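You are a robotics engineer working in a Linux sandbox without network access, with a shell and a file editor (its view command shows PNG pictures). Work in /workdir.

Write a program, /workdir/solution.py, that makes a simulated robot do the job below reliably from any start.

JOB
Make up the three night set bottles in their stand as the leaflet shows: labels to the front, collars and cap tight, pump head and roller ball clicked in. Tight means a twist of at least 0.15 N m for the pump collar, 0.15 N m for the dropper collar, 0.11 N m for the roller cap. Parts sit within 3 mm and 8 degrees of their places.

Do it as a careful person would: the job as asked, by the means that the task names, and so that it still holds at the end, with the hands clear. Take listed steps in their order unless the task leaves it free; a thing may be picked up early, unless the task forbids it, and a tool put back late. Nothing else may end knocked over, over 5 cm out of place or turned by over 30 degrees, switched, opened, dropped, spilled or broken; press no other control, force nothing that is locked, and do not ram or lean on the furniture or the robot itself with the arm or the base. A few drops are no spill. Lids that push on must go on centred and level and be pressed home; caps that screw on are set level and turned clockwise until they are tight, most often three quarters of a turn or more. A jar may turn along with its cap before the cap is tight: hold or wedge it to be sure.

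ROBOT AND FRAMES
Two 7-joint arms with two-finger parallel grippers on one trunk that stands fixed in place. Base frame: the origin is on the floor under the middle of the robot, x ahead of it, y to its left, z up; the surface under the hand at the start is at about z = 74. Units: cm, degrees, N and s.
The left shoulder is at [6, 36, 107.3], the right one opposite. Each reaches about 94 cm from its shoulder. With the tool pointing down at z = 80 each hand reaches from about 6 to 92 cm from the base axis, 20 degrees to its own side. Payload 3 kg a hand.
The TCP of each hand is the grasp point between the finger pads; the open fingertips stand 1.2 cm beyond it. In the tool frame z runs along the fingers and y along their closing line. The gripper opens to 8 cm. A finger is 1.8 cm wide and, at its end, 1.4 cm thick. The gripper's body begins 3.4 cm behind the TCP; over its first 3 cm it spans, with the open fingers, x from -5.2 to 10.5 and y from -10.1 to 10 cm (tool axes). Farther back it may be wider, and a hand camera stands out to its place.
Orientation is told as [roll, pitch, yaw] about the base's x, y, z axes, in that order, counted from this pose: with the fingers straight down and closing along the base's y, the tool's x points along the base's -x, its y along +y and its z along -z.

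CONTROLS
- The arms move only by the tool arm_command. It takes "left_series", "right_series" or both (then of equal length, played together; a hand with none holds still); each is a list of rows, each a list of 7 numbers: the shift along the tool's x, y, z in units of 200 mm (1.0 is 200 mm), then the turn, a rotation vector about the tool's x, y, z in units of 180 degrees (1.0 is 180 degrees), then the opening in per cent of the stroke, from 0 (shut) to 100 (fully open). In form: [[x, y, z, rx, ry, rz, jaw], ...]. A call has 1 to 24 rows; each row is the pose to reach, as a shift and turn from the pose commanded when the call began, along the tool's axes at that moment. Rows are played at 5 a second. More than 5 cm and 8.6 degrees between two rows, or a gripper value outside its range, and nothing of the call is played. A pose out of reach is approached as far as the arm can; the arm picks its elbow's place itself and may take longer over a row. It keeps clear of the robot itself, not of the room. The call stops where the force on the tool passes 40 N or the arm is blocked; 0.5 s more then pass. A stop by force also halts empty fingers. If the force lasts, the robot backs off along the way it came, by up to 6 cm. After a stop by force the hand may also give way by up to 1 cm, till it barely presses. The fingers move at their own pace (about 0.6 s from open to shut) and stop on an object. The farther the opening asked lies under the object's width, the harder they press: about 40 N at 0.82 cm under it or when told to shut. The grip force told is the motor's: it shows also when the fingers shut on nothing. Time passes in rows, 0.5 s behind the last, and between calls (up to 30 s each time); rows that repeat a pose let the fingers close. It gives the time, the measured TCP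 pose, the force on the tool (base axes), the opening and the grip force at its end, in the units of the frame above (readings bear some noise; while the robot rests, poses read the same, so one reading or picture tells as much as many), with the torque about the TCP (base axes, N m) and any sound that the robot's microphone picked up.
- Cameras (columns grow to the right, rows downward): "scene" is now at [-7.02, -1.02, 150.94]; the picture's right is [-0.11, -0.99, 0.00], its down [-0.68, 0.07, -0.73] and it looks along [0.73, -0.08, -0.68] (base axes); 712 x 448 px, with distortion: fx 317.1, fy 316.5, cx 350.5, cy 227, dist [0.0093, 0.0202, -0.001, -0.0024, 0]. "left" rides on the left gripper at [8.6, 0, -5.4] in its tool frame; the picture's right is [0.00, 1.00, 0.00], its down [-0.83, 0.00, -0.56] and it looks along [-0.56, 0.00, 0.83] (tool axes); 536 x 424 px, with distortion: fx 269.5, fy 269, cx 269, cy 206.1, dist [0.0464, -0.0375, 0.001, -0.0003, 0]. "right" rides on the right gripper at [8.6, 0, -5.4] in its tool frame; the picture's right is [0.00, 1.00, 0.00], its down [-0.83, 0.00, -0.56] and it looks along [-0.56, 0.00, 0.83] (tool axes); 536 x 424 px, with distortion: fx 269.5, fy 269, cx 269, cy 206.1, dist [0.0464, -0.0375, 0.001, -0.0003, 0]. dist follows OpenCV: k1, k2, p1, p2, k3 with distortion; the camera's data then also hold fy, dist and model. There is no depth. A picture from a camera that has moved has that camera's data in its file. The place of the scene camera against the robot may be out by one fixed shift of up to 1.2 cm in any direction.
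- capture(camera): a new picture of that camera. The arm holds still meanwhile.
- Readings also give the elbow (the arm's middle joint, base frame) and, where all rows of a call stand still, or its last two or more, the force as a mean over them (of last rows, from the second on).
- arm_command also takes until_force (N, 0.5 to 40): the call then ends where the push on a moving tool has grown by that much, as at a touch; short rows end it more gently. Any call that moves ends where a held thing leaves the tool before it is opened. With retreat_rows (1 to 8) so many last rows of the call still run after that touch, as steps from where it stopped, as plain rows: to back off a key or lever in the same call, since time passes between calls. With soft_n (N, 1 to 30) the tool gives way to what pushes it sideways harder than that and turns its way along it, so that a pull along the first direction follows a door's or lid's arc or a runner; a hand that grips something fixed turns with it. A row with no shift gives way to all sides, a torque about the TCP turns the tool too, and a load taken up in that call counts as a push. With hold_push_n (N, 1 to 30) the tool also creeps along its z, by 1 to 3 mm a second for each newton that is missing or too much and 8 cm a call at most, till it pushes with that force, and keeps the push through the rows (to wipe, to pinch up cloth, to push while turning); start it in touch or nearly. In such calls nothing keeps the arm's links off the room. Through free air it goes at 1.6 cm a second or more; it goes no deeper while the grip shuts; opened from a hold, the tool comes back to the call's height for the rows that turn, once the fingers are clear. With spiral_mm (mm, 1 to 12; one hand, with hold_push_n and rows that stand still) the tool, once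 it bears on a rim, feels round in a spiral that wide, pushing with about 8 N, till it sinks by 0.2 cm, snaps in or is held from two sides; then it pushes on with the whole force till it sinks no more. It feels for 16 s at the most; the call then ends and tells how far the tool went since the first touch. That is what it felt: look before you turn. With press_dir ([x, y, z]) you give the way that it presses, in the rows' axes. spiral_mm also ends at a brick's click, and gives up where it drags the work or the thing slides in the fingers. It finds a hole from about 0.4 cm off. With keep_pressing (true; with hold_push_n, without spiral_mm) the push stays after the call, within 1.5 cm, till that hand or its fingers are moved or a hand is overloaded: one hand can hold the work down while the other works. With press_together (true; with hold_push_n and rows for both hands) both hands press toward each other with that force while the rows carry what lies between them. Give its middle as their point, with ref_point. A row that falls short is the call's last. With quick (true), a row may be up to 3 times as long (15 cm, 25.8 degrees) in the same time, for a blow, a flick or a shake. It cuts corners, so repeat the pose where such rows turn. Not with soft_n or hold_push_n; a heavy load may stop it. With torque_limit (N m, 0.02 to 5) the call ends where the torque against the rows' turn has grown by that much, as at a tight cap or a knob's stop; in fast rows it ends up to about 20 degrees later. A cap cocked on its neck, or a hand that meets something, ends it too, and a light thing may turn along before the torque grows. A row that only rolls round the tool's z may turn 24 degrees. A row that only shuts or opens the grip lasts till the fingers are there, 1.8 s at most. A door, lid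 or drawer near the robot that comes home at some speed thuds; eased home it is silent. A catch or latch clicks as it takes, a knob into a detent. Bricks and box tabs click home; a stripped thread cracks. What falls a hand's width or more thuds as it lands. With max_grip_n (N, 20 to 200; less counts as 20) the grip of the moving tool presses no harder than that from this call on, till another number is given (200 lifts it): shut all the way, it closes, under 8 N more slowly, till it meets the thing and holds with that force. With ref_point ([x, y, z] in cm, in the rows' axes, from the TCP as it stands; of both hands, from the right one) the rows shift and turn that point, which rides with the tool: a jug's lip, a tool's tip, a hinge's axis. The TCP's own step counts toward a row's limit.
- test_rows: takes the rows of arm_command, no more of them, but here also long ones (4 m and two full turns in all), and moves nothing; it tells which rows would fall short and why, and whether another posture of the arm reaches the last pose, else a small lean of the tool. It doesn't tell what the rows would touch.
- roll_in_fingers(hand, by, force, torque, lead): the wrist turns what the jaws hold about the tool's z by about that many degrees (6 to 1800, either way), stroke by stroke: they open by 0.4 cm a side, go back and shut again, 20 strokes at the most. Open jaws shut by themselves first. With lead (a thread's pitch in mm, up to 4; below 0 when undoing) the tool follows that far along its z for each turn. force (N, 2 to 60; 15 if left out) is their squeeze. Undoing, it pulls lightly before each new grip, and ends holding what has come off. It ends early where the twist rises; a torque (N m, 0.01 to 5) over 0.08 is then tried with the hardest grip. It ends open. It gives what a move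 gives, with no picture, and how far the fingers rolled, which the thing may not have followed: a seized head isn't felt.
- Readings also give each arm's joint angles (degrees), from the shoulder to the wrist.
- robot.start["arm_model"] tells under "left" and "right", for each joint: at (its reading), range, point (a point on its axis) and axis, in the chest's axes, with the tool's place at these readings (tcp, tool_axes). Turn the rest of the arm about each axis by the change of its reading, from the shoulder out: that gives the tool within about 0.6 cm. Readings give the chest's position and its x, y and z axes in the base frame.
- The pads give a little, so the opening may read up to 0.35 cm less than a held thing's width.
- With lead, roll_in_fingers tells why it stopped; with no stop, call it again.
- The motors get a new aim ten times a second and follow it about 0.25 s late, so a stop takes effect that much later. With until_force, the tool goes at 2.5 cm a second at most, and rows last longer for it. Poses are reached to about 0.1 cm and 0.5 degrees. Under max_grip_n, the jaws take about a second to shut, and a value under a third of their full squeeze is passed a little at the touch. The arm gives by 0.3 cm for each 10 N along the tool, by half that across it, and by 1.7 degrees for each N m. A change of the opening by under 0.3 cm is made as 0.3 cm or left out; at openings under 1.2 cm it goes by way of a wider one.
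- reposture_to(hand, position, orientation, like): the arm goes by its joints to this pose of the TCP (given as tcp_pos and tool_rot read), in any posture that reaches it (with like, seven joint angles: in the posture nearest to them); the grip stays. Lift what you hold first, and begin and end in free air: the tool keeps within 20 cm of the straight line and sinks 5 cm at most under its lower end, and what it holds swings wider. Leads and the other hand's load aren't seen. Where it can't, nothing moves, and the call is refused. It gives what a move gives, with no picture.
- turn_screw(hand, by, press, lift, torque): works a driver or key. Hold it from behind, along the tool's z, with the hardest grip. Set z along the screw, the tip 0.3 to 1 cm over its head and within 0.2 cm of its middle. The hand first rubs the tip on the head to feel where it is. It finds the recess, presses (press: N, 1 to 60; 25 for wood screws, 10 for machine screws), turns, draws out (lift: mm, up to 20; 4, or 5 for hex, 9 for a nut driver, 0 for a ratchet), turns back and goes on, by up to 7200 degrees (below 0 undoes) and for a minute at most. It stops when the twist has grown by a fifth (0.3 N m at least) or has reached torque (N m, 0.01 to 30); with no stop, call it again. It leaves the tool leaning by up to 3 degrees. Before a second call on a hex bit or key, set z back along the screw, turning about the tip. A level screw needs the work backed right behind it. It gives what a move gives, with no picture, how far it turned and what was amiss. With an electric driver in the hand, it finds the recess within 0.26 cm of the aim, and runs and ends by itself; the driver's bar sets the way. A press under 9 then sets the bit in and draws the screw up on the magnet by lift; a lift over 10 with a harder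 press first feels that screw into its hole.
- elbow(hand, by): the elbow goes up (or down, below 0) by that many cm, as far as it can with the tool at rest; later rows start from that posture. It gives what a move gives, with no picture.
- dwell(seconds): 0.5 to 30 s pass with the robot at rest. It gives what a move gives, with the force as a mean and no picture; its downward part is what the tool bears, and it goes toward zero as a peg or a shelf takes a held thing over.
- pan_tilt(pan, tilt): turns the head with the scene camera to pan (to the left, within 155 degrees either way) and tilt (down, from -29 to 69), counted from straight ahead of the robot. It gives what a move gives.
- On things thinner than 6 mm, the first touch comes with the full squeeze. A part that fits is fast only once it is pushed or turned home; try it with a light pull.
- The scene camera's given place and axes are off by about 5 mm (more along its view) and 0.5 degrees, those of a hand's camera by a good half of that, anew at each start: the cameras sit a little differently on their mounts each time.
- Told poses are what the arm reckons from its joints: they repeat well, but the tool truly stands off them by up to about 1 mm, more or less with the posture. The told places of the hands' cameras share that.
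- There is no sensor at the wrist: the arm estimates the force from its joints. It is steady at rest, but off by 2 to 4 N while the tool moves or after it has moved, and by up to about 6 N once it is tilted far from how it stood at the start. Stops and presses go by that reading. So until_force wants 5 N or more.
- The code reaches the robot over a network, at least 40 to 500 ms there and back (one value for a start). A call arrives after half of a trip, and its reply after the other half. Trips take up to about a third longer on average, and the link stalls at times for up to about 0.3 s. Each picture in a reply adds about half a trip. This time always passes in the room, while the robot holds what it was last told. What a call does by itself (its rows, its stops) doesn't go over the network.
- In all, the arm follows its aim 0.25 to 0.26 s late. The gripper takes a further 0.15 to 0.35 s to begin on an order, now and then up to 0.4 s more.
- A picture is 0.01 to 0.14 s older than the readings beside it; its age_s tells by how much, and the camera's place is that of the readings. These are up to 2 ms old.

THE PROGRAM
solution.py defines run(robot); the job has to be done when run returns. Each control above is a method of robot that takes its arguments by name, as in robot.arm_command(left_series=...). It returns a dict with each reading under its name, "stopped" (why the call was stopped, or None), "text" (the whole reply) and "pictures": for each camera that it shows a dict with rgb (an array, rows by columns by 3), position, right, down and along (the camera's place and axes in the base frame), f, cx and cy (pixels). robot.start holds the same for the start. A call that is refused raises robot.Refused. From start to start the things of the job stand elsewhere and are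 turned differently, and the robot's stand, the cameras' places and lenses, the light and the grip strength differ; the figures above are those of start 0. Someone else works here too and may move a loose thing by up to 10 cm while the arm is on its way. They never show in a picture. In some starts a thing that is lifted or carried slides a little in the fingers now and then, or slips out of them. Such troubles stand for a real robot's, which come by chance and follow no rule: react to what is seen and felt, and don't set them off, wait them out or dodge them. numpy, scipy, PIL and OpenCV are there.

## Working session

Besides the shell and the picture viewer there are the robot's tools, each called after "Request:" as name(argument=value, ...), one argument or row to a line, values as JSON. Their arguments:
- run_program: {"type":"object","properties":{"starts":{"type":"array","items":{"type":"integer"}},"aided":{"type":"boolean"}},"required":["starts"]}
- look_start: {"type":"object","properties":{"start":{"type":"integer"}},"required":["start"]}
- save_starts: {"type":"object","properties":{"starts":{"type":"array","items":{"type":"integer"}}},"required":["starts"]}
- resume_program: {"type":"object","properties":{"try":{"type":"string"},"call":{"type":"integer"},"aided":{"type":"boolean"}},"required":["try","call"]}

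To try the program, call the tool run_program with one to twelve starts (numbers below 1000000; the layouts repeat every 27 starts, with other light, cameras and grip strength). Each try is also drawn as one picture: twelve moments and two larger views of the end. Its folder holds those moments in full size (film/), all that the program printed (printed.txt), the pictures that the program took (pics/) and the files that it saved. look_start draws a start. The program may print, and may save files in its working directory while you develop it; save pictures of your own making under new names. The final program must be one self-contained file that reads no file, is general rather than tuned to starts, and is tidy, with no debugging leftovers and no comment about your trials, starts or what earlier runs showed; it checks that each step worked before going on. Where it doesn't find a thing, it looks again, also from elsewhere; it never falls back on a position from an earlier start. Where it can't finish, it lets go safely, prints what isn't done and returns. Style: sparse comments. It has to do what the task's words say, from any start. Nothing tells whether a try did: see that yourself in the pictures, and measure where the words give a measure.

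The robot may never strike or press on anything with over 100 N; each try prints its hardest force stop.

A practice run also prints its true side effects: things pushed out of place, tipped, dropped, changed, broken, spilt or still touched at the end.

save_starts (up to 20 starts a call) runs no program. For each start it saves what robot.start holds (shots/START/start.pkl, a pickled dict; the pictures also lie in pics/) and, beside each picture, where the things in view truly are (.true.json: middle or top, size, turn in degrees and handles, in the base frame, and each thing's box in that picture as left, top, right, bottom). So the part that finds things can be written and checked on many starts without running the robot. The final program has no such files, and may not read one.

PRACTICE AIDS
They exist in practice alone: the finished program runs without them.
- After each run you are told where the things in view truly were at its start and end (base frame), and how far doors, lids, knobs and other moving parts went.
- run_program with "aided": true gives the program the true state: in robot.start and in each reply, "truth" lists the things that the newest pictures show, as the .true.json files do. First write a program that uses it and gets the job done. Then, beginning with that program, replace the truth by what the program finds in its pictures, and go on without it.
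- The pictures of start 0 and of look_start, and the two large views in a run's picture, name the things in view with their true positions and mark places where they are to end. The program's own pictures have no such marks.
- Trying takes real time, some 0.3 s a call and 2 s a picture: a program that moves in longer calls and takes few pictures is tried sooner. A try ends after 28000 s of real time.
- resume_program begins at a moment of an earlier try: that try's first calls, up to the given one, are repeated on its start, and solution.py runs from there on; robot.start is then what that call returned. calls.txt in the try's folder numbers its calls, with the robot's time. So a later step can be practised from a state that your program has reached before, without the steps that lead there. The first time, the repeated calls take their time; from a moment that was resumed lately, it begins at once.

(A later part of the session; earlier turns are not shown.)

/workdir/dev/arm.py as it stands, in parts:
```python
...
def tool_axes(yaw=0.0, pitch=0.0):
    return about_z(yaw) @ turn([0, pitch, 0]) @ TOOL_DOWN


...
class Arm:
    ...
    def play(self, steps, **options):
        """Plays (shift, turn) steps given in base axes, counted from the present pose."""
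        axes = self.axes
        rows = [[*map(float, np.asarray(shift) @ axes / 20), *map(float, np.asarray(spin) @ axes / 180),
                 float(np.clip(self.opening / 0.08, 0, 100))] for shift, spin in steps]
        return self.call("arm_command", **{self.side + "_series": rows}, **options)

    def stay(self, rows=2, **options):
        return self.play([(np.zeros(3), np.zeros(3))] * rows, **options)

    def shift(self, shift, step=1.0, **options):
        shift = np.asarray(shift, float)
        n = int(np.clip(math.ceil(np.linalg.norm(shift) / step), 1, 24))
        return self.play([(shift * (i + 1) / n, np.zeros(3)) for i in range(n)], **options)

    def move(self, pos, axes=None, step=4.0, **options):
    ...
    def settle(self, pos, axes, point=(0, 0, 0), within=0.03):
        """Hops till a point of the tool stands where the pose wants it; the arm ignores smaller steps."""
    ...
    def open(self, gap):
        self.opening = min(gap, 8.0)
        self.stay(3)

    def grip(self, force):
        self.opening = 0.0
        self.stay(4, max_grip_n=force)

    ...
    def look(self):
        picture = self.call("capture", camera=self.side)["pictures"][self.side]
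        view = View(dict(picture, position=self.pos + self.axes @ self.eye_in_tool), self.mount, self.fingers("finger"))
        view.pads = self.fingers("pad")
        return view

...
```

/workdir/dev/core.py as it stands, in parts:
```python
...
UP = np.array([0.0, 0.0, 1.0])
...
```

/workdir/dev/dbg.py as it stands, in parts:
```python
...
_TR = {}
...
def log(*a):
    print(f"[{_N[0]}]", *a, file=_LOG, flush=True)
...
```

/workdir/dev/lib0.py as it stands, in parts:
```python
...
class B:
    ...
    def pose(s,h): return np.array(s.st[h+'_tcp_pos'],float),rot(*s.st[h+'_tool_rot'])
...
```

```bash
cd /workdir; cat > dev/fl.sh <<'EOF'
#!/bin/bash
cat /workdir/runs/$1*/log.txt | sed -E 's/stops so far: ([0-9]+), the hardest at ([0-9]+) N/S\1:\2/; s/ +/ /g; s/; the commanded pose.*//; s/ \{\}$//; s/\((left|right) hand\)//; s/the force on the tool changed by as much as was asked/F/' | grep -v "capture" | cut -c1-${2:-200}
EOF
chmod +x dev/fl.sh; dev/fl.sh 033
```

```text
[1] 252s l arm_3 p[73.41 10.63 86.28] r[0.1, -0.1, 75.9] F[-0.6, -0.6, 3.0] Tz-0.09 g4.35/0.0 S1:56
[2] 253s l arm_1 p[73.44 10.54 86.48] r[0.1, -0.1, 75.0] F[-0.2, 0.1, 1.3] Tz0.01 g4.35/0.1 S1:56
[3] 254s l arm_2 p[73.44 10.53 86.23] r[0.1, -0.1, 75.1] F[-0.2, -0.3, 1.6] Tz-0.02 g4.35/0.0 S1:56
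[4] 255s l arm_2 p[73.44 10.58 86.2 ] r[0.1, -0.1, 75.1] F[-0.1, 0.1, 1.9] Tz-0.21 g4.35/0.0 S1:56
[5] 257s l arm_4 {'max_grip_n': 60} p[73.41 10.59 86.15] r[0.1, -0.1, 74.7] F[-1.4, -0.5, 0.2] Tz-0.19 g3.05/32.0 S1:56
[6] 258s l arm_5 p[73.46 10.57 85.89] r[-1.0, 0.1, 74.7] F[-2.2, 3.3, 33.5] Tz0.03 g3.05/31.7 S1:56
[7] 264s l arm_24 {'torque_limit': 1.0} p[73.47 10.62 85.87] r[-0.6, -0.2, -20.7] F[-1.4, -0.8, 32.4] Tz0.18 g3.05/32.2 S1:56
[8] 265s l arm_5 p[73.41 10.58 86.08] r[-1.0, 1.0, -21.1] F[-1.2, -0.4, 1.3] Tz0.19 g3.05/32.2 S1:56
[9] 266s l arm_1 p[73.41 10.59 86.12] r[0.1, 0.0, -21.0] F[-0.6, 0.8, -0.6] Tz-0.15 g3.05/31.9 S1:56
[10] TRUE pump collar [73.4, 10.6, 85.6] [84.7, 86.5] -126.0 1
[10] TRUE pump stem [73.5, 10.6, 83.1] [77.9, 88.3] -83.0 1
[10] TRUE lotion bottle [73.4, 10.6, 79.8] [74.8, 84.8] -96.0 0
[11] 267s l arm_2 p[73.46 10.55 86.68] r[0.1, -0.1, -21.0] F[-0.7, 0.6, 0.6] Tz-0.06 g3.05/31.7 S1:56
[12] RESULT straight free [77.9, 88.3] [85.2, 87.0]
[13] 268s l arm_2 p[73.46 10.57 86.16] r[0.1, -0.1, -21.0] F[0.0, -0.3, 2.4] Tz-0.09 g3.05/31.7 S1:56
[14] 270s l arm_3 p[73.47 10.58 86.15] r[0.1, -0.1, -21.0] F[-0.1, -0.2, 2.4] Tz-0.1 g4.35/0.0 S1:56
[15] 274s l arm_17 p[73.39 10.61 86.45] r[0.1, 0.2, 74.6] F[-0.9, -2.6, 0.4] Tz-0.06 g4.35/0.2 S1:56
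[16] 274s l arm_2 p[73.44 10.5 86.27] r[0.1, 0.2, 74.5] F[-1.9, -0.8, 2.8] Tz-0.01 g4.35/0.1 S1:56
[17] 275s l arm_2 p[73.4 10.53 86.15] r[0.2, -0.2, 75.4] F[-0.8, 1.2, 2.7] Tz0.15 g4.35/0.1 S1:56
[18] 276s l arm_2 p[73.44 10.56 86.24] r[0.2, -0.2, 75.4] F[-2.2, 2.4, -0.6] Tz-0.11 g4.35/0.1 S1:56
[19] 278s l arm_4 {'max_grip_n': 60} p[73.44 10.56 86.25] r[0.2, -0.2, 75.4] F[-2.4, 2.2, -0.6] Tz-0.11 g3.1/32.5 S1:56
[20] 280s l arm_4 p[73.49 10.61 85.85] r[-0.7, -0.1, 75.2] F[0.1, -1.9, 22.5] Tz-0.07 g3.16/31.7 S1:56
[21] 285s l arm_24 {'torque_limit': 1.0} p[73.45 10.6 85.58] r[-0.4, 0.0, -20.4] F[-2.1, -1.2, 20.5] Tz0.0 g3.08/31.2 S1:56
[22] 286s l arm_4 p[73.42 10.64 86.25] r[-0.5, 0.7, -20.5] F[0.2, -0.5, -2.5] Tz-0.12 g3.08/30.8 S1:56
[23] 287s l arm_1 p[73.42 10.63 86.23] r[-0.2, -0.1, -20.5] F[0.4, -1.2, 0.6] Tz-0.18 g3.08/30.9 S1:56
[24] TRUE pump collar [73.4, 10.6, 85.9] [85.0, 86.9] 144.0 1
[24] TRUE pump stem [73.5, 10.6, 83.1] [77.9, 88.4] -88.0 2
[24] TRUE lotion bottle [73.4, 10.6, 79.8] [74.8, 84.8] -96.0 0
[25] 288s l arm_2 p[73.45 10.64 86.83] r[-0.2, -0.1, -20.5] F[-1.5, -0.3, -0.4] Tz-0.14 g3.08/30.7 S1:56
[26] RESULT side.3 free [77.9, 88.4] [85.6, 87.5]
[27] 289s l arm_2 p[73.43 10.63 86.2 ] r[-0.2, -0.1, -20.5] F[-0.8, 0.7, 0.7] Tz-0.05 g3.08/31.1 S1:56
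[28] 291s l arm_3 p[73.42 10.63 86.2 ] r[-0.2, -0.1, -20.5] F[-0.6, 0.8, 0.9] Tz-0.04 g4.4/0.1 S1:56
[29] 295s l arm_17 p[73.48 10.56 86.56] r[-0.2, 0.0, 74.9] F[0.3, -0.1, -1.0] Tz-0.11 g4.4/0.2 S1:56
[30] 296s l arm_2 p[73.44 10.56 86.15] r[-0.1, 0.0, 74.8] F[0.8, 0.8, 1.7] Tz0.16 g4.4/0.0 S1:56
[31] 297s l arm_4 {'max_grip_n': 60} p[73.44 10.56 86.16] r[-0.1, 0.0, 74.8] F[0.6, 0.5, 1.7] Tz0.15 g3.1/31.9 S1:56
[32] 299s l arm_4 p[73.41 10.55 85.88] r[-1.2, 0.1, 74.7] F[-0.3, 1.9, 24.4] Tz-0.11 g3.05/30.4 S1:56
[33] 304s l arm_24 {'torque_limit': 1.0} p[73.42 10.61 85.85] r[-0.8, 0.6, -20.9] F[-1.3, 1.8, 24.3] Tz0.04 g3.05/30.4 S1:56
[34] 305s l arm_4 p[73.42 10.54 86.12] r[-1.2, 1.2, -21.2] F[-1.5, -0.8, 0.1] Tz-0.08 g3.05/30.1 S1:56
[35] 306s l arm_1 p[73.5 10.54 86.16] r[-0.1, 0.1, -21.1] F[-0.9, -0.4, 0.4] Tz-0.14 g3.05/30.6 S1:56
[36] TRUE pump collar [73.5, 10.5, 85.6] [84.7, 86.6] 53.0 1
[36] TRUE pump stem [73.5, 10.6, 83.1] [77.9, 88.4] -111.0 1
[36] TRUE lotion bottle [73.4, 10.6, 79.8] [74.8, 84.8] -96.0 0
[37] 307s l arm_2 p[73.4 10.58 86.77] r[-0.1, 0.1, -21.1] F[0.9, 0.7, -0.4] Tz-0.05 g3.05/31.0 S1:56
[38] RESULT tilt3 free [77.9, 88.4] [85.3, 87.2]
[39] 308s l arm_2 p[73.4 10.55 86.2 ] r[-0.1, 0.1, -21.1] F[-1.6, -0.5, -0.1] Tz0.06 g3.05/30.8 S1:56
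[40] 310s l arm_3 p[73.4 10.56 86.17] r[-0.1, 0.1, -21.1] F[-1.6, 0.2, 0.6] Tz0.0 g4.35/0.1 S1:56
[41] 314s l arm_17 p[73.49 10.51 86.55] r[0.1, -0.1, 75.0] F[0.5, -2.3, -0.2] Tz0.04 g4.35/0.0 S1:56
[42] 315s l arm_2 p[73.36 10.65 86.13] r[0.1, -0.1, 74.9] F[0.0, 0.5, 2.1] Tz0.1 g4.35/0.1 S1:56
[43] 316s l arm_2 p[73.48 10.61 86.21] r[0.1, -0.1, 74.9] F[-0.4, 0.2, 1.8] Tz0.22 g4.35/0.0 S1:56
[44] 317s l arm_2 p[73.37 10.55 86.16] r[0.2, -0.1, 74.9] F[-0.9, -0.1, 1.2] Tz0.08 g4.35/0.0 S1:56
[45] 318s l arm_2 p[73.39 10.59 86.2 ] r[0.2, -0.1, 74.9] F[-0.2, -0.4, -0.4] Tz-0.03 g4.35/0.1 S1:56
[46] 320s l arm_4 {'max_grip_n': 60} p[73.39 10.59 86.21] r[0.2, -0.1, 74.9] F[-0.3, -0.6, -0.3] Tz-0.02 g3.1/32.4 S1:56
[47] 321s l arm_4 p[73.46 10.53 85.89] r[-0.8, 0.0, 74.8] F[-2.2, 2.2, 27.9] Tz-0.12 g3.08/31.4 S1:56
[48] 326s l arm_24 {'torque_limit': 1.0} p[73.46 10.62 85.71] r[-0.4, -0.1, -21.0] F[0.6, 1.3, 24.0] Tz0.01 g3.05/30.1 S1:56
[49] 328s l arm_4 p[73.51 10.51 86.16] r[-0.8, 0.9, -21.0] F[-0.4, -1.0, -0.6] Tz-0.06 g3.05/31.4 S1:56
[50] 328s l arm_1 p[73.52 10.5 86.26] r[0.1, 0.1, -21.0] F[-0.3, 1.4, 0.1] Tz0.0 g3.05/29.9 S1:56
[51] TRUE pump collar [73.5, 10.5, 85.9] [84.9, 86.8] -36.0 1
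[51] TRUE pump stem [73.5, 10.6, 83.1] [77.9, 88.4] -144.0 2
[51] TRUE lotion bottle [73.4, 10.6, 79.8] [74.8, 84.8] -96.0 0
[52] 329s l arm_2 p[73.48 10.52 86.76] r[0.1, 0.2, -21.0] F[-3.3, 0.0, -0.7] Tz0.01 g3.05/30.2 S1:56
[53] RESULT side.6 free [77.9, 88.4] [85.4, 87.3]
[54] 330s l arm_2 p[73.5 10.46 86.2 ] r[0.1, 0.2, -21.0] F[-0.6, -0.8, 1.6] Tz0.01 g3.05/30.0 S1:56
[55] 332s l arm_3 p[73.5 10.46 86.2 ] r[0.1, 0.2, -21.0] F[-0.8, -0.6, 1.7] Tz0.02 g4.35/0.1 S1:56
[56] 336s l arm_17 p[73.42 10.69 86.48] r[-0.4, 0.3, 74.7] F[1.4, -0.3, 0.8] Tz-0.09 g4.35/0.0 S1:56
[57] 337s l arm_2 p[73.41 10.57 86.18] r[0.2, 0.0, 75.2] F[-0.4, 0.1, 2.5] Tz-0.07 g4.35/0.1 S1:56
[58] 339s l arm_4 {'max_grip_n': 60} p[73.4 10.58 86.18] r[0.2, 0.0, 75.2] F[-0.5, 0.0, 2.5] Tz-0.05 g3.05/32.3 S1:56
[59] 340s l arm_4 p[73.38 10.45 85.99] r[-0.6, -0.1, 75.2] F[-2.2, -0.4, 29.0] Tz0.12 g3.05/32.4 S1:56
[60] 342s l arm_24 {'torque_limit': 1.0} p[73.38 10.44 84.9 ] r[-1.3, -0.3, 46.3] F[-2.8, -1.0, 6.7] Tz0.06 g3.08/31.6 S2:56 stopped in row 9 : the force on the tool passed its limit at 46 N (the read
[61] 343s l arm_1 p[73.36 10.46 84.9 ] r[-0.1, 0.0, 46.4] F[-1.0, -0.4, 6.1] Tz-0.13 g3.08/32.2 S2:56
[62] TRUE pump collar [73.5, 10.6, 85.4] [84.4, 86.3] -59.0 1
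[62] TRUE pump stem [73.6, 10.6, 83.1] [77.9, 88.3] -151.0 1
[62] TRUE lotion bottle [73.4, 10.6, 79.8] [74.8, 84.8] -95.0 0
[63] 344s l arm_2 p[73.29 10.46 85.27] r[0.1, 0.0, 46.3] F[-1.0, -1.5, -0.2] Tz-0.06 g3.08/31.7 S2:56
[64] RESULT dive free [77.9, 88.3] [84.8, 86.7]
[65] 345s l arm_2 p[73.36 10.42 84.91] r[-0.1, 0.0, 46.3] F[-2.0, 0.4, 5.7] Tz0.12 g3.08/32.1 S2:56
[66] 347s l arm_3 p[73.41 10.39 84.91] r[-0.2, -0.1, 46.4] F[-1.4, -0.1, 5.0] Tz0.1 g4.4/0.2 S2:56
[67] 348s l arm_4 p[73.34 10.45 88.67] r[-0.1, 0.0, 46.3] F[-0.7, 0.1, -0.1] Tz0.01 g4.4/0.0 S2:56
[68] TRUE pump collar [73.4, 10.6, 85.4] [84.5, 86.3] -59.0 1
[68] TRUE pump stem [73.5, 10.6, 83.1] [77.9, 88.3] -150.0 1
[68] TRUE lotion bottle [73.4, 10.6, 79.8] [74.8, 84.8] -95.0 0
```

```bash
cd /workdir/dev; cat head5.py > head6.py; cat >> head6.py <<'EOF'

    a = L
    C = np.array([73.42, 10.57, 86.2]); D = np.array([-.17, .05, -1]); Y = 75
    a.opening = 0
    def TT():
        a.look(); log("TRUE", *[f"{n[:8]} {_TR[n]['centre']} {_TR[n]['foot_top_z']} y{_TR[n]['yaw']} t{_TR[n]['tilt']} |" for n in ("pump collar", "pump stem", "lotion bottle")])
    def regrip():
        a.open(4.4); a.move(C + UP * .3, tool_axes(Y), 1); a.settle(C, tool_axes(Y), within=.06); a.grip(60)
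    def check(tag):
        a.move([*C[:2], a.pos[2] + .6], tool_axes(a.yaw), .3); a.look()
        up = _TR["lotion bottle"]["foot_top_z"][0] > 74.95
        log("RESULT", tag, "ENGAGED" if up else "free", _TR["pump stem"]["foot_top_z"], _TR["pump collar"]["foot_top_z"])
        a.shift([0, 0, -.6], .3)
        return up
EOF
cat head6.py > exp7.py; cat >> exp7.py <<'EOF'
    def trial(tag, push, rate, n, **k):
        regrip()
        r = a.play([(np.zeros(3), UP * -rate * k) for k in range(1, n + 1)], torque_limit=.6, hold_push_n=push, **k)
        TT()
        return check(tag)
    for tag, args in (("28", (28, 10, 16)), ("30", (30, 10, 16)), ("30b", (30, 4, 24))):
        if trial(tag, *args): break
    a.open(4.4); a.shift([0, 0, 4]); TT()
EOF
./build.sh core.py shapes.py arm.py calib.py dbg.py exp7.py
```

```text
(no output)
```

Request:
resume_program(
  try="019_start3",
  call=165,
  aided=true,
)

```text
start 3: the program ran to its end; ended at 305 s after 31 calls; force stops 0; side effects: none; picture: runs/034_start3/film.png
truly, at the start (base frame, cm): bottle stand middle [72.9, 4.2, 75.4], turned -94.0 degrees; lotion bottle middle [76.0, 34.5, 79.4], turned -76.0 degrees; serum bottle middle [77.2, -14.7, 78.4], turned -104.0 degrees; eye gel bottle middle [76.0, 24.0, 78.0], turned -102.0 degrees; pump stem middle [76.5, 41.0, 79.8], turned -90.0 degrees; dropper pipette middle [79.5, -31.5, 79.2], turned -84.0 degrees; pump collar middle [69.0, 37.0, 75.3], turned -90.0 degrees; pump head middle [69.2, 27.8, 75.3], turned -20.0 degrees; dropper collar middle [70.6, -18.9, 75.3], turned -84.0 degrees; roller ball middle [72.6, -32.3, 75.7], turned -84.0 degrees; roller cap middle [75.2, -24.5, 76.0], turned -84.0 degrees; left serum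 tray middle [73.0, 31.5, 78.2], turned -90.0 degrees; right serum tray middle [75.0, -22.5, 77.3], turned -84.0 degrees
truly, at the end (base frame, cm): bottle stand middle [72.9, 4.2, 75.4], turned -95.0 degrees; lotion bottle middle [73.4, 10.6, 79.8], turned -95.0 degrees; serum bottle middle [72.9, 4.2, 78.8], turned -94.0 degrees; eye gel bottle middle [72.5, -1.8, 78.4], turned -94.0 degrees; pump stem middle [73.5, 10.6, 83.1], turned 52.0 degrees; dropper pipette middle [79.5, -31.5, 79.2], turned -84.0 degrees; pump collar middle [73.4, 10.5, 85.4], turned 85.0 degrees; pump head middle [69.2, 27.8, 75.3], turned -20.0 degrees; dropper collar middle [70.6, -18.9, 75.3], turned -84.0 degrees; roller ball middle [72.6, -32.3, 75.7], turned -84.0 degrees; roller cap middle [75.2, -24.5, 76.0], turned -84.0 degrees; left serum tray middle [73.0, 31.5, 78.2], turned -90.0 degrees; night set leaflet middle [105.0, 15.0, 87.3], turned -88.0 degrees; right serum tray middle [75.0, -22.5, 77.3], turned -84.0 degrees
```

```bash
cd /workdir; dev/fl.sh 034 260 | grep -E "TRUE|RESULT|hold|Err"
```

```text
[5] 260s l arm_16 {'torque_limit': 0.6, 'hold_push_n': 28} p[73.6 10.44 86.1 ] r[0.9, -0.4, -84.9] F[-5.7, 2.8, 25.8] Tz0.12 g3.05/31.6 S1:56
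[6] TRUE pump col [73.6, 10.5, 85.3] [84.4, 86.3] y170.0 t1 | pump ste [73.7, 10.5, 83.1] [77.8, 88.3] y-83.0 t1 | lotion b [73.5, 10.5, 79.8] [74.7, 84.8] y-95.0 t1 |
[8] RESULT 28 free [77.8, 88.3] [84.4, 86.3]
[14] 276s l arm_16 {'torque_limit': 0.6, 'hold_push_n': 30} p[73.57 10.38 86.12] r[1.0, -0.5, -84.9] F[-6.6, 1.4, 30.7] Tz0.16 g3.05/32.2 S1:56
[15] TRUE pump col [73.6, 10.5, 85.3] [84.4, 86.2] y81.0 t1 | pump ste [73.6, 10.5, 83.1] [77.8, 88.3] y-32.0 t1 | lotion b [73.5, 10.5, 79.8] [74.7, 84.8] y-95.0 t1 |
[17] RESULT 30 free [77.8, 88.3] [84.4, 86.2]
[24] 298s l arm_24 {'torque_limit': 0.6, 'hold_push_n': 30} p[73.71 10.47 85.97] r[0.3, -0.9, -20.8] F[-4.0, 2.4, 29.1] Tz0.09 g3.05/31.4 S1:56
[25] TRUE pump col [73.7, 10.5, 85.3] [84.4, 86.3] y84.0 t1 | pump ste [73.7, 10.5, 83.1] [77.9, 88.3] y51.0 t1 | lotion b [73.5, 10.5, 79.8] [74.7, 84.9] y-95.0 t2 |
[27] RESULT 30b free [77.8, 88.3] [84.4, 86.3]
[31] TRUE pump col [73.4, 10.5, 85.4] [84.4, 86.3] y85.0 t1 | pump ste [73.5, 10.6, 83.1] [77.9, 88.4] y52.0 t1 | lotion b [73.4, 10.6, 79.8] [74.8, 84.8] y-95.0 t0 |
```

```bash
cd /workdir/dev; cat head6.py > exp7.py; cat >> exp7.py <<'EOF'
    TT()
    a.stay(3, hold_push_n=28); TT()
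    for i in range(4):
        r = a.play([(np.zeros(3), UP * -5 * k) for k in range(1, 5)], torque_limit=.6, hold_push_n=28); TT()
    a.open(4.4); a.shift([0, 0, 5]); TT()
EOF
./build.sh core.py shapes.py arm.py calib.py dbg.py exp7.py
```

```text
(no output)
```

Request:
resume_program(
  try="019_start3",
  call=177,
  aided=true,
)

```text
start 3: the program ran to its end; ended at 301 s after 14 calls; force stops 0; side effects: none; picture: runs/035_start3/film.png
truly, at the start (base frame, cm): bottle stand middle [72.9, 4.2, 75.4], turned -94.0 degrees; lotion bottle middle [76.0, 34.5, 79.4], turned -76.0 degrees; serum bottle middle [77.2, -14.7, 78.4], turned -104.0 degrees; eye gel bottle middle [76.0, 24.0, 78.0], turned -102.0 degrees; pump stem middle [76.5, 41.0, 79.8], turned -90.0 degrees; dropper pipette middle [79.5, -31.5, 79.2], turned -84.0 degrees; pump collar middle [69.0, 37.0, 75.3], turned -90.0 degrees; pump head middle [69.2, 27.8, 75.3], turned -20.0 degrees; dropper collar middle [70.6, -18.9, 75.3], turned -84.0 degrees; roller ball middle [72.6, -32.3, 75.7], turned -84.0 degrees; roller cap middle [75.2, -24.5, 76.0], turned -84.0 degrees; left serum tray middle [73.0, 31.5, 78.2], turned -90.0 degrees; right serum tray middle [75.0, -22.5, 77.3], turned -84.0 degrees
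truly, at the end (base frame, cm): bottle stand middle [72.9, 4.2, 75.4], turned -95.0 degrees; lotion bottle middle [73.4, 10.5, 79.8], turned -95.0 degrees; serum bottle middle [72.9, 4.2, 78.8], turned -94.0 degrees; eye gel bottle middle [72.5, -1.8, 78.4], turned -94.0 degrees; pump stem middle [73.5, 10.6, 83.1], turned -125.0 degrees; dropper pipette middle [79.5, -31.5, 79.2], turned -84.0 degrees; pump collar middle [73.3, 10.5, 85.4], turned 133.0 degrees; pump head middle [69.2, 27.8, 75.3], turned -20.0 degrees; dropper collar middle [70.6, -18.9, 75.3], turned -84.0 degrees; roller ball middle [72.6, -32.3, 75.7], turned -84.0 degrees; roller cap middle [75.2, -24.5, 76.0], turned -84.0 degrees; left serum tray middle [73.0, 31.5, 78.2], turned -90.0 degrees; night set leaflet middle [105.0, 15.0, 87.3], turned -88.0 degrees; right serum tray middle [75.0, -22.5, 77.3], turned -84.0 degrees
```

```bash
cd /workdir; dev/fl.sh 035 260 | grep -E "TRUE|RESULT|hold|Err"
```

```text
[1] TRUE pump col [73.7, 10.5, 85.4] [84.5, 86.3] y-148.0 t1 | pump ste [73.7, 10.5, 83.2] [77.9, 88.4] y-116.0 t1 | lotion b [73.5, 10.5, 79.9] [74.8, 84.9] y-95.0 t2 |
[2] 290s l arm_3 {'hold_push_n': 28} p[73.82 10.5 86.1 ] r[-0.3, 0.0, 75.4] F[-8.0, 1.4, 24.8] Tz-0.15 g3.05/32.1 S1:56
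[3] TRUE pump col [73.8, 10.5, 85.4] [84.4, 86.3] y-148.0 t1 | pump ste [73.8, 10.5, 83.1] [77.9, 88.3] y-116.0 t1 | lotion b [73.6, 10.5, 79.8] [74.7, 84.9] y-95.0 t3 |
[4] 293s l arm_4 {'torque_limit': 0.6, 'hold_push_n': 28} p[73.91 10.46 86.09] r[-0.6, 0.2, 55.8] F[-10.1, 1.7, 28.6] Tz0.14 g3.05/32.2 S1:56
[5] TRUE pump col [73.9, 10.5, 85.4] [84.4, 86.3] y-168.0 t1 | pump ste [73.9, 10.5, 83.1] [77.9, 88.3] y-121.0 t1 | lotion b [73.6, 10.5, 79.8] [74.7, 85.0] y-95.0 t3 |
[6] 294s l arm_4 {'torque_limit': 0.6, 'hold_push_n': 28} p[73.89 10.45 86.07] r[-0.5, 0.1, 35.6] F[-6.1, 2.3, 26.9] Tz0.07 g3.05/31.4 S1:56
[7] TRUE pump col [73.9, 10.4, 85.4] [84.4, 86.3] y172.0 t1 | pump ste [73.9, 10.5, 83.1] [77.9, 88.3] y-123.0 t1 | lotion b [73.6, 10.5, 79.8] [74.7, 84.9] y-95.0 t3 |
[8] 296s l arm_4 {'torque_limit': 0.6, 'hold_push_n': 28} p[73.92 10.47 86.05] r[-0.5, -0.1, 15.9] F[-5.9, 3.4, 27.1] Tz0.2 g3.05/31.4 S1:56
[9] TRUE pump col [73.9, 10.5, 85.4] [84.4, 86.3] y152.0 t1 | pump ste [73.9, 10.5, 83.1] [77.9, 88.3] y-126.0 t1 | lotion b [73.6, 10.5, 79.8] [74.7, 84.9] y-95.0 t3 |
[10] 297s l arm_4 {'torque_limit': 0.6, 'hold_push_n': 28} p[73.95 10.43 86.04] r[-0.6, -0.4, -4.3] F[-5.1, 1.0, 27.9] Tz0.12 g3.05/31.9 S1:56
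[11] TRUE pump col [73.9, 10.4, 85.4] [84.4, 86.3] y132.0 t1 | pump ste [73.9, 10.5, 83.1] [77.9, 88.3] y-126.0 t1 | lotion b [73.6, 10.5, 79.9] [74.7, 85.0] y-95.0 t3 |
[14] TRUE pump col [73.3, 10.5, 85.4] [84.4, 86.4] y133.0 t2 | pump ste [73.5, 10.6, 83.1] [77.9, 88.4] y-125.0 t2 | lotion b [73.4, 10.5, 79.8] [74.8, 84.8] y-95.0 t0 |
```

```bash
cd /workdir/dev; tail -22 ../runs/019_start3/solution.py; cat head6.py > exp7.py; cat >> exp7.py <<'EOF'
    r = a.play([(np.zeros(3), UP * -10 * k) for k in range(1, 25)], torque_limit=.4, hold_push_n=28); TT()
    a.open(4.4); a.shift([0, 0, 5]); TT()
EOF
./build.sh core.py shapes.py arm.py calib.py dbg.py exp7.py
```

```text
        return held

    def roll(a, name, by, torque, n=3):
        for i in range(n):
            r = a.call("roll_in_fingers", hand=a.side, by=by, force=15, torque=torque, lead=3); a.opening = a.gap; a.look(); T(name)
            if "stopped:" in r["text"]: break

    a = L; sy = stand[a].yaw + 90; mouth = stand[a].world((-6.4, 0, 10.82)); a.opening = 0
    a.shift([0, 0, .5]); a.settle(np.array([73.47, 10.55, 87.5]), a.axes); a.grip(40)
    done = lambda: _TR["pump stem"]["foot_top_z"][0] < 77.3
    A = tool_axes(sy); P = np.array([73.41, 10.56, 87.5]); a.settle(P, A); a.grip(80)
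    a.play([(np.array([-.3, .08, -2.5]) * (i + 1) / 24, np.array([0, .6, 0]) * (i + 1) / 24) for i in range(24)]); a.look(); T("pump stem", "lotion bottle")
    a.stay(5); a.look(); T("pump stem")
    if not done():
        a.shift([-.3, .08, -2.6], 1.3); a.look(); T("pump stem", "lotion bottle")
    leave(a, "pump stem", 1.2)
    if not done():
        held = insert(a, "pump collar", mouth + UP * 3.5, 1.75, 3.2, 0, sy + 80, mouth[2] - .4, force=40)
        for f in (10, 20, 28):
            a.play([(np.zeros(3), UP * -10 * (i + 1)) for i in range(24)], hold_push_n=f, torque_limit=.4); a.look(); T("pump collar", "pump stem", "lotion bottle")
            a.open(4.2); a.move(a.pos, tool_axes(sy + 80)); a.grip(40)
        leave(a, "pump collar", 3.2)
```

Request:
resume_program(
  try="019_start3",
  call=177,
  aided=true,
)

```text
start 3: the program ran to its end; ended at 298 s after 5 calls; force stops 0; side effects: none; picture: runs/036_start3/film.png
truly, at the start (base frame, cm): bottle stand middle [72.9, 4.2, 75.4], turned -94.0 degrees; lotion bottle middle [76.0, 34.5, 79.4], turned -76.0 degrees; serum bottle middle [77.2, -14.7, 78.4], turned -104.0 degrees; eye gel bottle middle [76.0, 24.0, 78.0], turned -102.0 degrees; pump stem middle [76.5, 41.0, 79.8], turned -90.0 degrees; dropper pipette middle [79.5, -31.5, 79.2], turned -84.0 degrees; pump collar middle [69.0, 37.0, 75.3], turned -90.0 degrees; pump head middle [69.2, 27.8, 75.3], turned -20.0 degrees; dropper collar middle [70.6, -18.9, 75.3], turned -84.0 degrees; roller ball middle [72.6, -32.3, 75.7], turned -84.0 degrees; roller cap middle [75.2, -24.5, 76.0], turned -84.0 degrees; left serum tray middle [73.0, 31.5, 78.2], turned -90.0 degrees; right serum tray middle [75.0,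 -22.5, 77.3], turned -84.0 degrees
truly, at the end (base frame, cm): bottle stand middle [72.9, 4.2, 75.4], turned -95.0 degrees; lotion bottle middle [73.4, 10.6, 79.8], turned -95.0 degrees; serum bottle middle [72.9, 4.2, 78.8], turned -94.0 degrees; eye gel bottle middle [72.5, -1.8, 78.4], turned -94.0 degrees; pump stem middle [73.5, 10.6, 83.1], turned -126.0 degrees; dropper pipette middle [79.5, -31.5, 79.2], turned -84.0 degrees; pump collar middle [73.3, 10.6, 85.4], turned 84.0 degrees; pump head middle [69.2, 27.8, 75.3], turned -20.0 degrees; dropper collar middle [70.6, -18.9, 75.3], turned -84.0 degrees; roller ball middle [72.6, -32.3, 75.7], turned -84.0 degrees; roller cap middle [75.2, -24.5, 76.0], turned -84.0 degrees; left serum tray middle [73.0, 31.5, 78.2], turned -90.0 degrees; night set leaflet middle [105.0, 15.0, 87.3], turned -88.0 degrees; right serum tray middle [75.0, -22.5, 77.3], turned -84.0 degrees
```

```bash
cd /workdir; dev/fl.sh 036 260 | grep -E "TRUE|RESULT|hold|Err"
```

```text
[1] 295s l arm_24 {'torque_limit': 0.4, 'hold_push_n': 28} p[74.04 10.34 86.12] r[-0.1, -0.7, -54.3] F[-2.1, 1.4, 5.1] Tz-0.2 g3.05/31.9 S1:56 stopped in row 14 : the torque grew by the amount asked
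[2] TRUE pump col [74.0, 10.4, 85.5] [84.5, 86.4] y82.0 t2 | pump ste [74.0, 10.4, 83.2] [77.9, 88.4] y-128.0 t2 | lotion b [73.7, 10.5, 79.9] [74.8, 85.0] y-95.0 t4 |
[5] TRUE pump col [73.3, 10.6, 85.4] [84.4, 86.4] y84.0 t2 | pump ste [73.5, 10.6, 83.1] [77.9, 88.4] y-126.0 t2 | lotion b [73.4, 10.6, 79.8] [74.8, 84.8] y-95.0 t0 |
```

```bash
cd /workdir/dev; cat head5.py > exp7.py; cat >> exp7.py <<'EOF'

    a = L; A = tool_axes(-4.3); P = np.array([73.42, 10.56, 87.23]); a.opening = 0
    def TT():
        a.look(); log("TRUE", *[f"{n[:8]} {_TR[n]['centre']} {_TR[n]['foot_top_z']} y{_TR[n]['yaw']} t{_TR[n]['tilt']} |" for n in ("pump stem", "lotion bottle")])
    for h in (1.7, 1.7, 3, 3, 4.5, 4.5, 6, 6):
        a.move(P + UP * (h + .3), A, 1); a.settle(P + UP * h, A)
        a.open(3); log("DROP", h); TT()
        t = _TR["pump stem"]
        if t["foot_top_z"][0] < 77.8: break
        g = np.array([73.47, 10.56, t["foot_top_z"][0] + 7.8 + 1.5])
        a.move(g + UP * .3, A, 1.5); a.settle(g, A, within=.06); a.grip(40)
    a.open(3); a.shift([0, 0, 3]); TT()
EOF
./build.sh core.py shapes.py arm.py calib.py dbg.py exp7.py
```

```text
(no output)
```

Request:
resume_program(
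  try="011_start3",
  call=128,
  aided=true,
)

```text
start 3: the program ran to its end; ended at 282 s after 72 calls; force stops 0; side effects: none; picture: runs/037_start3/film.png
truly, at the start (base frame, cm): bottle stand middle [72.9, 4.2, 75.4], turned -94.0 degrees; lotion bottle middle [76.0, 34.5, 79.4], turned -76.0 degrees; serum bottle middle [77.2, -14.7, 78.4], turned -104.0 degrees; eye gel bottle middle [76.0, 24.0, 78.0], turned -102.0 degrees; pump stem middle [76.5, 41.0, 79.8], turned -90.0 degrees; dropper pipette middle [79.5, -31.5, 79.2], turned -84.0 degrees; pump collar middle [69.0, 37.0, 75.3], turned -90.0 degrees; pump head middle [69.2, 27.8, 75.3], turned -20.0 degrees; dropper collar middle [70.6, -18.9, 75.3], turned -84.0 degrees; roller ball middle [72.6, -32.3, 75.7], turned -84.0 degrees; roller cap middle [75.2, -24.5, 76.0], turned -84.0 degrees; left serum tray middle [73.0, 31.5, 78.2], turned -90.0 degrees; right serum tray middle [75.0, -22.5, 77.3], turned -84.0 degrees
truly, at the end (base frame, cm): bottle stand middle [72.9, 4.2, 75.4], turned -94.0 degrees; lotion bottle middle [73.3, 10.6, 79.8], turned -95.0 degrees; serum bottle middle [72.9, 4.2, 78.8], turned -94.0 degrees; eye gel bottle middle [72.5, -1.8, 78.4], turned -94.0 degrees; pump stem middle [73.4, 10.6, 83.1], turned -85.0 degrees; dropper pipette middle [79.5, -31.5, 79.2], turned -84.0 degrees; pump collar middle [69.0, 37.0, 75.3], turned -90.0 degrees; pump head middle [69.2, 27.8, 75.3], turned -20.0 degrees; dropper collar middle [70.6, -18.9, 75.3], turned -84.0 degrees; roller ball middle [72.6, -32.3, 75.7], turned -84.0 degrees; roller cap middle [75.2, -24.5, 76.0], turned -84.0 degrees; left serum tray middle [73.0, 31.5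, 78.2], turned -90.0 degrees; night set leaflet middle [105.0, 15.0, 87.3], turned -88.0 degrees; right serum tray middle [75.0, -22.5, 77.3], turned -84.0 degrees
```

```bash
cd /workdir; dev/fl.sh 037 260 | grep -E "TRUE|DROP|heard|Err"
```

```text
[5] DROP 1.7
[6] TRUE pump ste [73.4, 10.6, 83.1] [77.9, 88.3] y-77.0 t1 | lotion b [73.3, 10.5, 79.8] [74.8, 84.8] y-95.0 t0 |
[15] DROP 1.7
[16] TRUE pump ste [73.4, 10.6, 83.1] [77.9, 88.4] y-78.0 t1 | lotion b [73.3, 10.6, 79.8] [74.8, 84.8] y-95.0 t0 |
[23] DROP 3
[24] TRUE pump ste [73.4, 10.6, 83.1] [77.9, 88.4] y-83.0 t2 | lotion b [73.3, 10.6, 79.8] [74.8, 84.8] y-94.0 t0 |
[32] DROP 3
[33] TRUE pump ste [73.4, 10.6, 83.1] [77.9, 88.4] y-71.0 t1 | lotion b [73.3, 10.6, 79.8] [74.8, 84.8] y-94.0 t0 |
[43] DROP 4.5
[44] TRUE pump ste [73.4, 10.6, 83.1] [77.9, 88.4] y-71.0 t2 | lotion b [73.3, 10.6, 79.8] [74.8, 84.8] y-94.0 t0 |
[51] DROP 4.5
[52] TRUE pump ste [73.4, 10.6, 83.1] [77.9, 88.4] y-82.0 t2 | lotion b [73.3, 10.5, 79.8] [74.8, 84.8] y-94.0 t0 |
[58] DROP 6
[59] TRUE pump ste [73.4, 10.6, 83.1] [77.9, 88.4] y-82.0 t2 | lotion b [73.3, 10.5, 79.8] [74.8, 84.8] y-94.0 t0 |
[65] DROP 6
[66] TRUE pump ste [73.4, 10.6, 83.1] [77.9, 88.4] y-76.0 t3 | lotion b [73.3, 10.6, 79.8] [74.8, 84.8] y-95.0 t0 |
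[72] TRUE pump ste [73.4, 10.6, 83.1] [77.9, 88.4] y-85.0 t3 | lotion b [73.3, 10.6, 79.8] [74.8, 84.8] y-95.0 t0 |
```

```bash
cd /workdir/dev; sed -n 200,206p ../runs/032_start3/calls.txt; cat head6.py > exp7.py; cat >> exp7.py <<'EOF'
    TT()
    for i in range(3):
        a.open(4.4); a.move(a.pos, tool_axes(-115)); a.settle(np.r_[73.43, 10.6, a.pos[2]], tool_axes(-115), within=.06); a.grip(60)
        a.play([(UP * .3 * (k + 1) * 8 / 360, UP * 8 * (k + 1)) for k in range(24)], torque_limit=1); TT()
    a.shift([0, 0, 1], .2); TT()
    a.shift([0, 0, 4], 1); TT()
    if _TR["lotion bottle"]["foot_top_z"][0] < 75:
        a.move([69, 37, 92], tool_axes()); a.move([69, 37, 76.4]); a.open(4.5); a.move([69, 37, 92])
        A = tool_axes(-4.3); a.opening = 3; a.move([73.47, 10.56, 92], A); TT()
        g = np.array([73.47, 10.56, _TR["pump stem"]["foot_top_z"][0] + 7.8 + 1.5])
        a.move(g + UP * .3, A, 1.5); a.settle(g, A, within=.06); a.grip(40); TT()
        for i in range(7):
            a.shift(D * .3, .1); TT()
        a.shift(-D * 2.1, .3); TT()
        for i in range(5):
            a.shift(-D * .3, .1); TT()
EOF
./build.sh core.py shapes.py arm.py calib.py dbg.py exp7.py
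```

```text
200 329.4 s arm_command
201 330.4 s arm_command
202 332.1 s arm_command
203 338.0 s arm_command
204 338.0 s capture
205 343.4 s arm_command
206 343.5 s capture
```

Request:
resume_program(
  try="032_start3",
  call=204,
  aided=true,
)

```text
start 3: the program ran to its end; ended at 428 s after 64 calls; force stops 0; side effects: lotion engine is still touched; picture: runs/038_start3/film.png
truly, at the start (base frame, cm): bottle stand middle [72.9, 4.2, 75.4], turned -94.0 degrees; lotion bottle middle [76.0, 34.5, 79.4], turned -76.0 degrees; serum bottle middle [77.2, -14.7, 78.4], turned -104.0 degrees; eye gel bottle middle [76.0, 24.0, 78.0], turned -102.0 degrees; pump stem middle [76.5, 41.0, 79.8], turned -90.0 degrees; dropper pipette middle [79.5, -31.5, 79.2], turned -84.0 degrees; pump collar middle [69.0, 37.0, 75.3], turned -90.0 degrees; pump head middle [69.2, 27.8, 75.3], turned -20.0 degrees; dropper collar middle [70.6, -18.9, 75.3], turned -84.0 degrees; roller ball middle [72.6, -32.3, 75.7], turned -84.0 degrees; roller cap middle [75.2, -24.5, 76.0], turned -84.0 degrees; left serum tray middle [73.0, 31.5, 78.2], turned -90.0 degrees; right serum tray middle [75.0, -22.5, 77.3], turned -84.0 degrees
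truly, at the end (base frame, cm): bottle stand middle [72.9, 4.2, 75.4], turned -95.0 degrees; lotion bottle middle [73.5, 10.5, 79.8], turned -95.0 degrees; serum bottle middle [72.9, 4.2, 78.8], turned -95.0 degrees; eye gel bottle middle [72.5, -1.8, 78.4], turned -95.0 degrees; pump stem middle [73.7, 10.5, 84.6], turned -80.0 degrees; dropper pipette middle [79.5, -31.5, 79.2], turned -84.0 degrees; pump collar middle [68.9, 37.0, 75.3], turned 61.0 degrees; pump head middle [69.2, 27.8, 75.3], turned -20.0 degrees; dropper collar middle [70.6, -18.9, 75.3], turned -84.0 degrees; roller ball middle [72.6, -32.3, 75.7], turned -84.0 degrees; roller cap middle [75.2, -24.5, 76.0], turned -84.0 degrees; left serum tray middle [73.0, 31.5, 78.2], turned -90.0 degrees; night set leaflet middle [105.0, 15.0, 87.3], turned -88.0 degrees; right serum tray middle [75.0, -22.5, 77.3], turned -84.0 degrees
```

```bash
cd /workdir; dev/fl.sh 038 260 | grep -E "TRUE|torque|heard|Err|arm_3  *p.*/3"
```

```text
[1] TRUE pump col [73.5, 10.6, 84.9] [84.0, 85.8] y-79.0 t0 | pump ste [73.6, 10.6, 82.7] [77.4, 87.9] y-98.0 t2 | lotion b [73.5, 10.6, 79.8] [74.8, 84.8] y-97.0 t0 |
[6] 352s l arm_24 {'torque_limit': 1} p[73.43 10.57 85.42] r[-0.3, -0.4, 76.9] F[0.9, -0.5, -1.0] Tz-0.06 g3.13/31.6 S1:56
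[7] TRUE pump col [73.5, 10.6, 85.1] [84.2, 86.0] y114.0 t0 | pump ste [73.6, 10.6, 82.8] [77.5, 88.0] y-90.0 t1 | lotion b [73.4, 10.6, 79.8] [74.8, 84.8] y-93.0 t0 |
[12] 368s l arm_24 {'torque_limit': 1} p[73.45 10.56 85.59] r[-0.2, 0.2, 77.0] F[-1.2, -1.9, 2.1] Tz-0.05 g3.08/32.4 S1:56
[13] TRUE pump col [73.5, 10.5, 85.3] [84.4, 86.2] y-54.0 t0 | pump ste [73.6, 10.5, 82.9] [77.6, 88.1] y-89.0 t1 | lotion b [73.5, 10.6, 79.8] [74.8, 84.8] y-93.0 t0 |
[23] 390s l arm_24 {'torque_limit': 1} p[73.41 10.54 85.81] r[0.1, 0.3, 76.8] F[1.3, -1.0, 1.0] Tz-0.02 g3.13/32.1 S1:56
[24] TRUE pump col [73.4, 10.5, 85.4] [84.5, 86.3] y138.0 t0 | pump ste [73.6, 10.5, 83.0] [77.8, 88.2] y-84.0 t1 | lotion b [73.4, 10.6, 79.8] [74.8, 84.8] y-94.0 t0 |
[26] TRUE pump col [73.4, 10.6, 86.4] [85.5, 87.3] y137.0 t0 | pump ste [73.5, 10.6, 83.1] [77.9, 88.4] y-81.0 t2 | lotion b [73.4, 10.6, 79.8] [74.8, 84.8] y-94.0 t0 |
[28] TRUE pump col [73.4, 10.6, 90.4] [89.5, 91.3] y137.0 t0 | pump ste [73.5, 10.6, 83.1] [77.9, 88.4] y-81.0 t2 | lotion b [73.4, 10.6, 79.8] [74.8, 84.8] y-94.0 t0 |
[34] TRUE pump col [68.9, 37.0, 75.3] [74.4, 76.2] y61.0 t0 | pump ste [73.5, 10.6, 83.1] [77.9, 88.4] y-81.0 t2 | lotion b [73.4, 10.6, 79.8] [74.8, 84.8] y-94.0 t0 |
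[38] TRUE pump col [68.9, 37.0, 75.3] [74.4, 76.2] y61.0 t0 | pump ste [73.5, 10.5, 83.1] [77.9, 88.4] y-80.0 t2 | lotion b [73.4, 10.6, 79.8] [74.8, 84.8] y-94.0 t0 |
[40] TRUE pump col [68.9, 37.0, 75.3] [74.4, 76.2] y61.0 t0 | pump ste [73.6, 10.5, 83.1] [77.9, 88.4] y-80.0 t2 | lotion b [73.4, 10.6, 79.8] [74.8, 84.8] y-94.0 t0 |
[42] TRUE pump col [68.9, 37.0, 75.3] [74.4, 76.2] y61.0 t0 | pump ste [73.6, 10.5, 83.1] [77.9, 88.3] y-80.0 t1 | lotion b [73.5, 10.5, 79.8] [74.8, 84.8] y-94.0 t0 |
[44] TRUE pump col [68.9, 37.0, 75.3] [74.4, 76.2] y61.0 t0 | pump ste [73.6, 10.5, 83.1] [77.9, 88.3] y-80.0 t1 | lotion b [73.5, 10.5, 79.8] [74.8, 84.8] y-94.0 t0 |
[46] TRUE pump col [68.9, 37.0, 75.3] [74.4, 76.2] y61.0 t0 | pump ste [73.6, 10.5, 83.1] [77.9, 88.3] y-80.0 t2 | lotion b [73.5, 10.5, 79.8] [74.8, 84.8] y-94.0 t0 |
[48] TRUE pump col [68.9, 37.0, 75.3] [74.4, 76.2] y61.0 t0 | pump ste [73.6, 10.5, 83.1] [77.9, 88.3] y-80.0 t2 | lotion b [73.5, 10.5, 79.8] [74.8, 84.8] y-95.0 t0 |
[50] TRUE pump col [68.9, 37.0, 75.3] [74.4, 76.2] y61.0 t0 | pump ste [73.6, 10.5, 83.1] [77.9, 88.3] y-80.0 t2 | lotion b [73.5, 10.5, 79.8] [74.8, 84.8] y-95.0 t0 |
[52] TRUE pump col [68.9, 37.0, 75.3] [74.4, 76.2] y61.0 t0 | pump ste [73.6, 10.5, 83.1] [77.9, 88.3] y-80.0 t2 | lotion b [73.5, 10.5, 79.8] [74.8, 84.8] y-95.0 t0 |
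[54] TRUE pump col [68.9, 37.0, 75.3] [74.4, 76.2] y61.0 t0 | pump ste [73.5, 10.5, 83.1] [77.9, 88.4] y-80.0 t2 | lotion b [73.4, 10.5, 79.8] [74.8, 84.8] y-95.0 t0 |
[56] TRUE pump col [68.9, 37.0, 75.3] [74.4, 76.2] y61.0 t0 | pump ste [73.6, 10.5, 83.4] [78.1, 88.6] y-80.0 t2 | lotion b [73.4, 10.5, 79.8] [74.8, 84.8] y-95.0 t0 |
[58] TRUE pump col [68.9, 37.0, 75.3] [74.4, 76.2] y61.0 t0 | pump ste [73.6, 10.5, 83.7] [78.4, 88.9] y-80.0 t2 | lotion b [73.4, 10.5, 79.8] [74.8, 84.8] y-95.0 t0 |
[60] TRUE pump col [68.9, 37.0, 75.3] [74.4, 76.2] y61.0 t0 | pump ste [73.7, 10.5, 84.0] [78.8, 89.3] y-80.0 t2 | lotion b [73.5, 10.5, 79.8] [74.8, 84.9] y-95.0 t1 |
[62] TRUE pump col [68.9, 37.0, 75.3] [74.4, 76.2] y61.0 t0 | pump ste [73.7, 10.5, 84.3] [79.0, 89.5] y-80.0 t2 | lotion b [73.5, 10.5, 79.8] [74.8, 84.9] y-95.0 t1 |
[64] TRUE pump col [68.9, 37.0, 75.3] [74.4, 76.2] y61.0 t0 | pump ste [73.7, 10.5, 84.6] [79.4, 89.9] y-80.0 t2 | lotion b [73.5, 10.5, 79.8] [74.8, 84.9] y-95.0 t1 |
```

```bash
cd /workdir; grep -E "BOTTLE|PICK|TRUE pump stem" runs/011_start3/log.txt | cut -c1-150; dev/fl.sh 015 200 | grep -n -E "dropper collar|torque_limit|until" | sed -n 1,22p
```

```text
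[25] PICK lotion bottle share 0.6218595504760742 [76.01  34.473 74.478] d [ 0.01  -0.027  0.066] -76.43809595775352
[52] PICK serum bottle share 0.716131865978241 [ 77.21  -14.69   74.416] d [0.01  0.01  0.035] -104.41427841827164
[78] PICK eye gel bottle share 0.5836926698684692 [76.03  23.99  74.419] d [ 0.03  -0.01   0.007] -101.30757494296856
[103] BOTTLE lotion bottle [-6.407  0.021  0.827] mouth [-6.384  0.013 10.827] 0.6330425143241882
[108] PICK pump stem share 0.5095046758651733 [76.472 41.017 82.47 ] d [-0.028  0.017  0.059] -90.00000000000009
[128] TRUE pump stem [73.5, 10.5, 83.1] [77.9, 88.3] -76.0 0 {}
[131] TRUE pump stem [73.4, 10.3, 83.2] [78.0, 88.4] -77.0 0 {}
[134] TRUE pump stem [73.5, 10.6, 83.1] [77.9, 88.4] -77.0 2 {}
[139] PICK pump collar share 0.6525318026542664 [69.069 36.991 74.409] d [ 0.069 -0.009 -0.003] -90.00000000000009
[171] PICK pump head share 0.755987823009491 [69.541 28.522 74.406] d [ 0.085  0.017 -0.005] -20.57846386672058
32:[31] 247s r arm_16 {'until_force': 6} p[72.93 4.18 86. ] r[-0.1, 0.4, 85.9] F[-1.3, 0.0, -0.7] Tz0.26 g1.19/31.2
33:[32] 252s r arm_19 {'until_force': 6} p[72.94 4.2 84.47] r[-0.1, 0.4, 85.9] F[-2.1, -0.3, 2.1] Tz0.2 g1.19/32.0
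35:[33] 253s r arm_4 {'until_force': 6} p[72.97 4.2 84.45] r[0.0, 0.4, 85.9] F[-2.3, 1.2, 7.7] Tz0.17 g1.19/32.0
45:[43] PICK dropper collar share 0.9266310930252075 [ 70.645 -18.948 74.427] d [ 0.045 -0.048 0.047] -84.0
55:[52] HELD dropper collar moved [-0.078 -0.016 0.014] [0. 0.5 0. ] score 0.61 0.61 gap 2.51
62:[58] 292s r arm_10 {'until_force': 6} p[72.96 4.18 85.47] r[-0.1, 0.1, 135.6] F[-0.3, -0.4, -1.0] Tz0.21 g2.51/19.0
63:[59] 296s r arm_19 {'until_force': 6} p[72.91 4.2 84.41] r[-0.1, 0.1, 135.6] F[-1.2, 0.6, -0.9] Tz0.13 g2.51/19.3 stopped in row 17 : F
64:[59] DOWN dropper collar left 0.38
65:[60] TRUE dropper collar [72.9, 4.2, 83.2] [82.3, 84.1] 52.0 0
67:[61] SPIRAL dropper collar left 0.4
68:[62] 315s r arm_8 {'until_force': 6} p[73.23 4.27 84.44] r[0.3, 0.1, 135.6] F[-1.1, 1.7, -0.7] Tz0.04 g2.51/18.5 stopped in row 5 : F
69:[62] DOWN dropper collar left 0.41
70:[63] TRUE dropper collar [73.2, 4.3, 83.3] [82.3, 84.3] 55.0 3
71:[64] 320s r arm_24 {'torque_limit': 0.3} p[73.23 4.27 84.36] r[0.2, -0.2, 39.9] F[-1.3, -0.7, -0.4] Tz0.08 g2.51/18.6
72:[65] TRUE dropper collar [73.2, 4.2, 83.2] [82.2, 84.2] -39.0 2
76:[69] 333s r arm_24 {'torque_limit': 0.3} p[73.24 4.21 84.26] r[-0.3, -0.1, 39.8] F[-2.8, 2.1, 3.7] Tz0.09 g2.54/18.9
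77:[70] TRUE dropper collar [73.4, 4.4, 83.2] [82.1, 84.2] -135.0 4
81:[74] 346s r arm_24 {'torque_limit': 0.3} p[73.23 4.26 84.16] r[-0.3, -0.1, 39.8] F[-1.8, -1.6, -1.1] Tz0.12 g2.57/19.3
82:[75] TRUE dropper collar [73.4, 4.4, 83.1] [82.1, 84.1] 128.0 4
86:[79] 361s r arm_24 {'torque_limit': 0.3} p[73.26 4.24 84.21] r[0.2, 0.1, 39.6] F[-1.9, -0.7, 1.1] Tz0.1 g2.51/19.1
87:[80] TRUE dropper collar [73.4, 4.3, 83.0] [82.0, 84.0] 32.0 4
91:[84] 374s r arm_24 {'torque_limit': 0.3} p[73.24 4.24 84.06] r[0.0, 0.2, 39.8] F[-1.1, -1.7, 0.5] Tz0.07 g2.48/18.6
```

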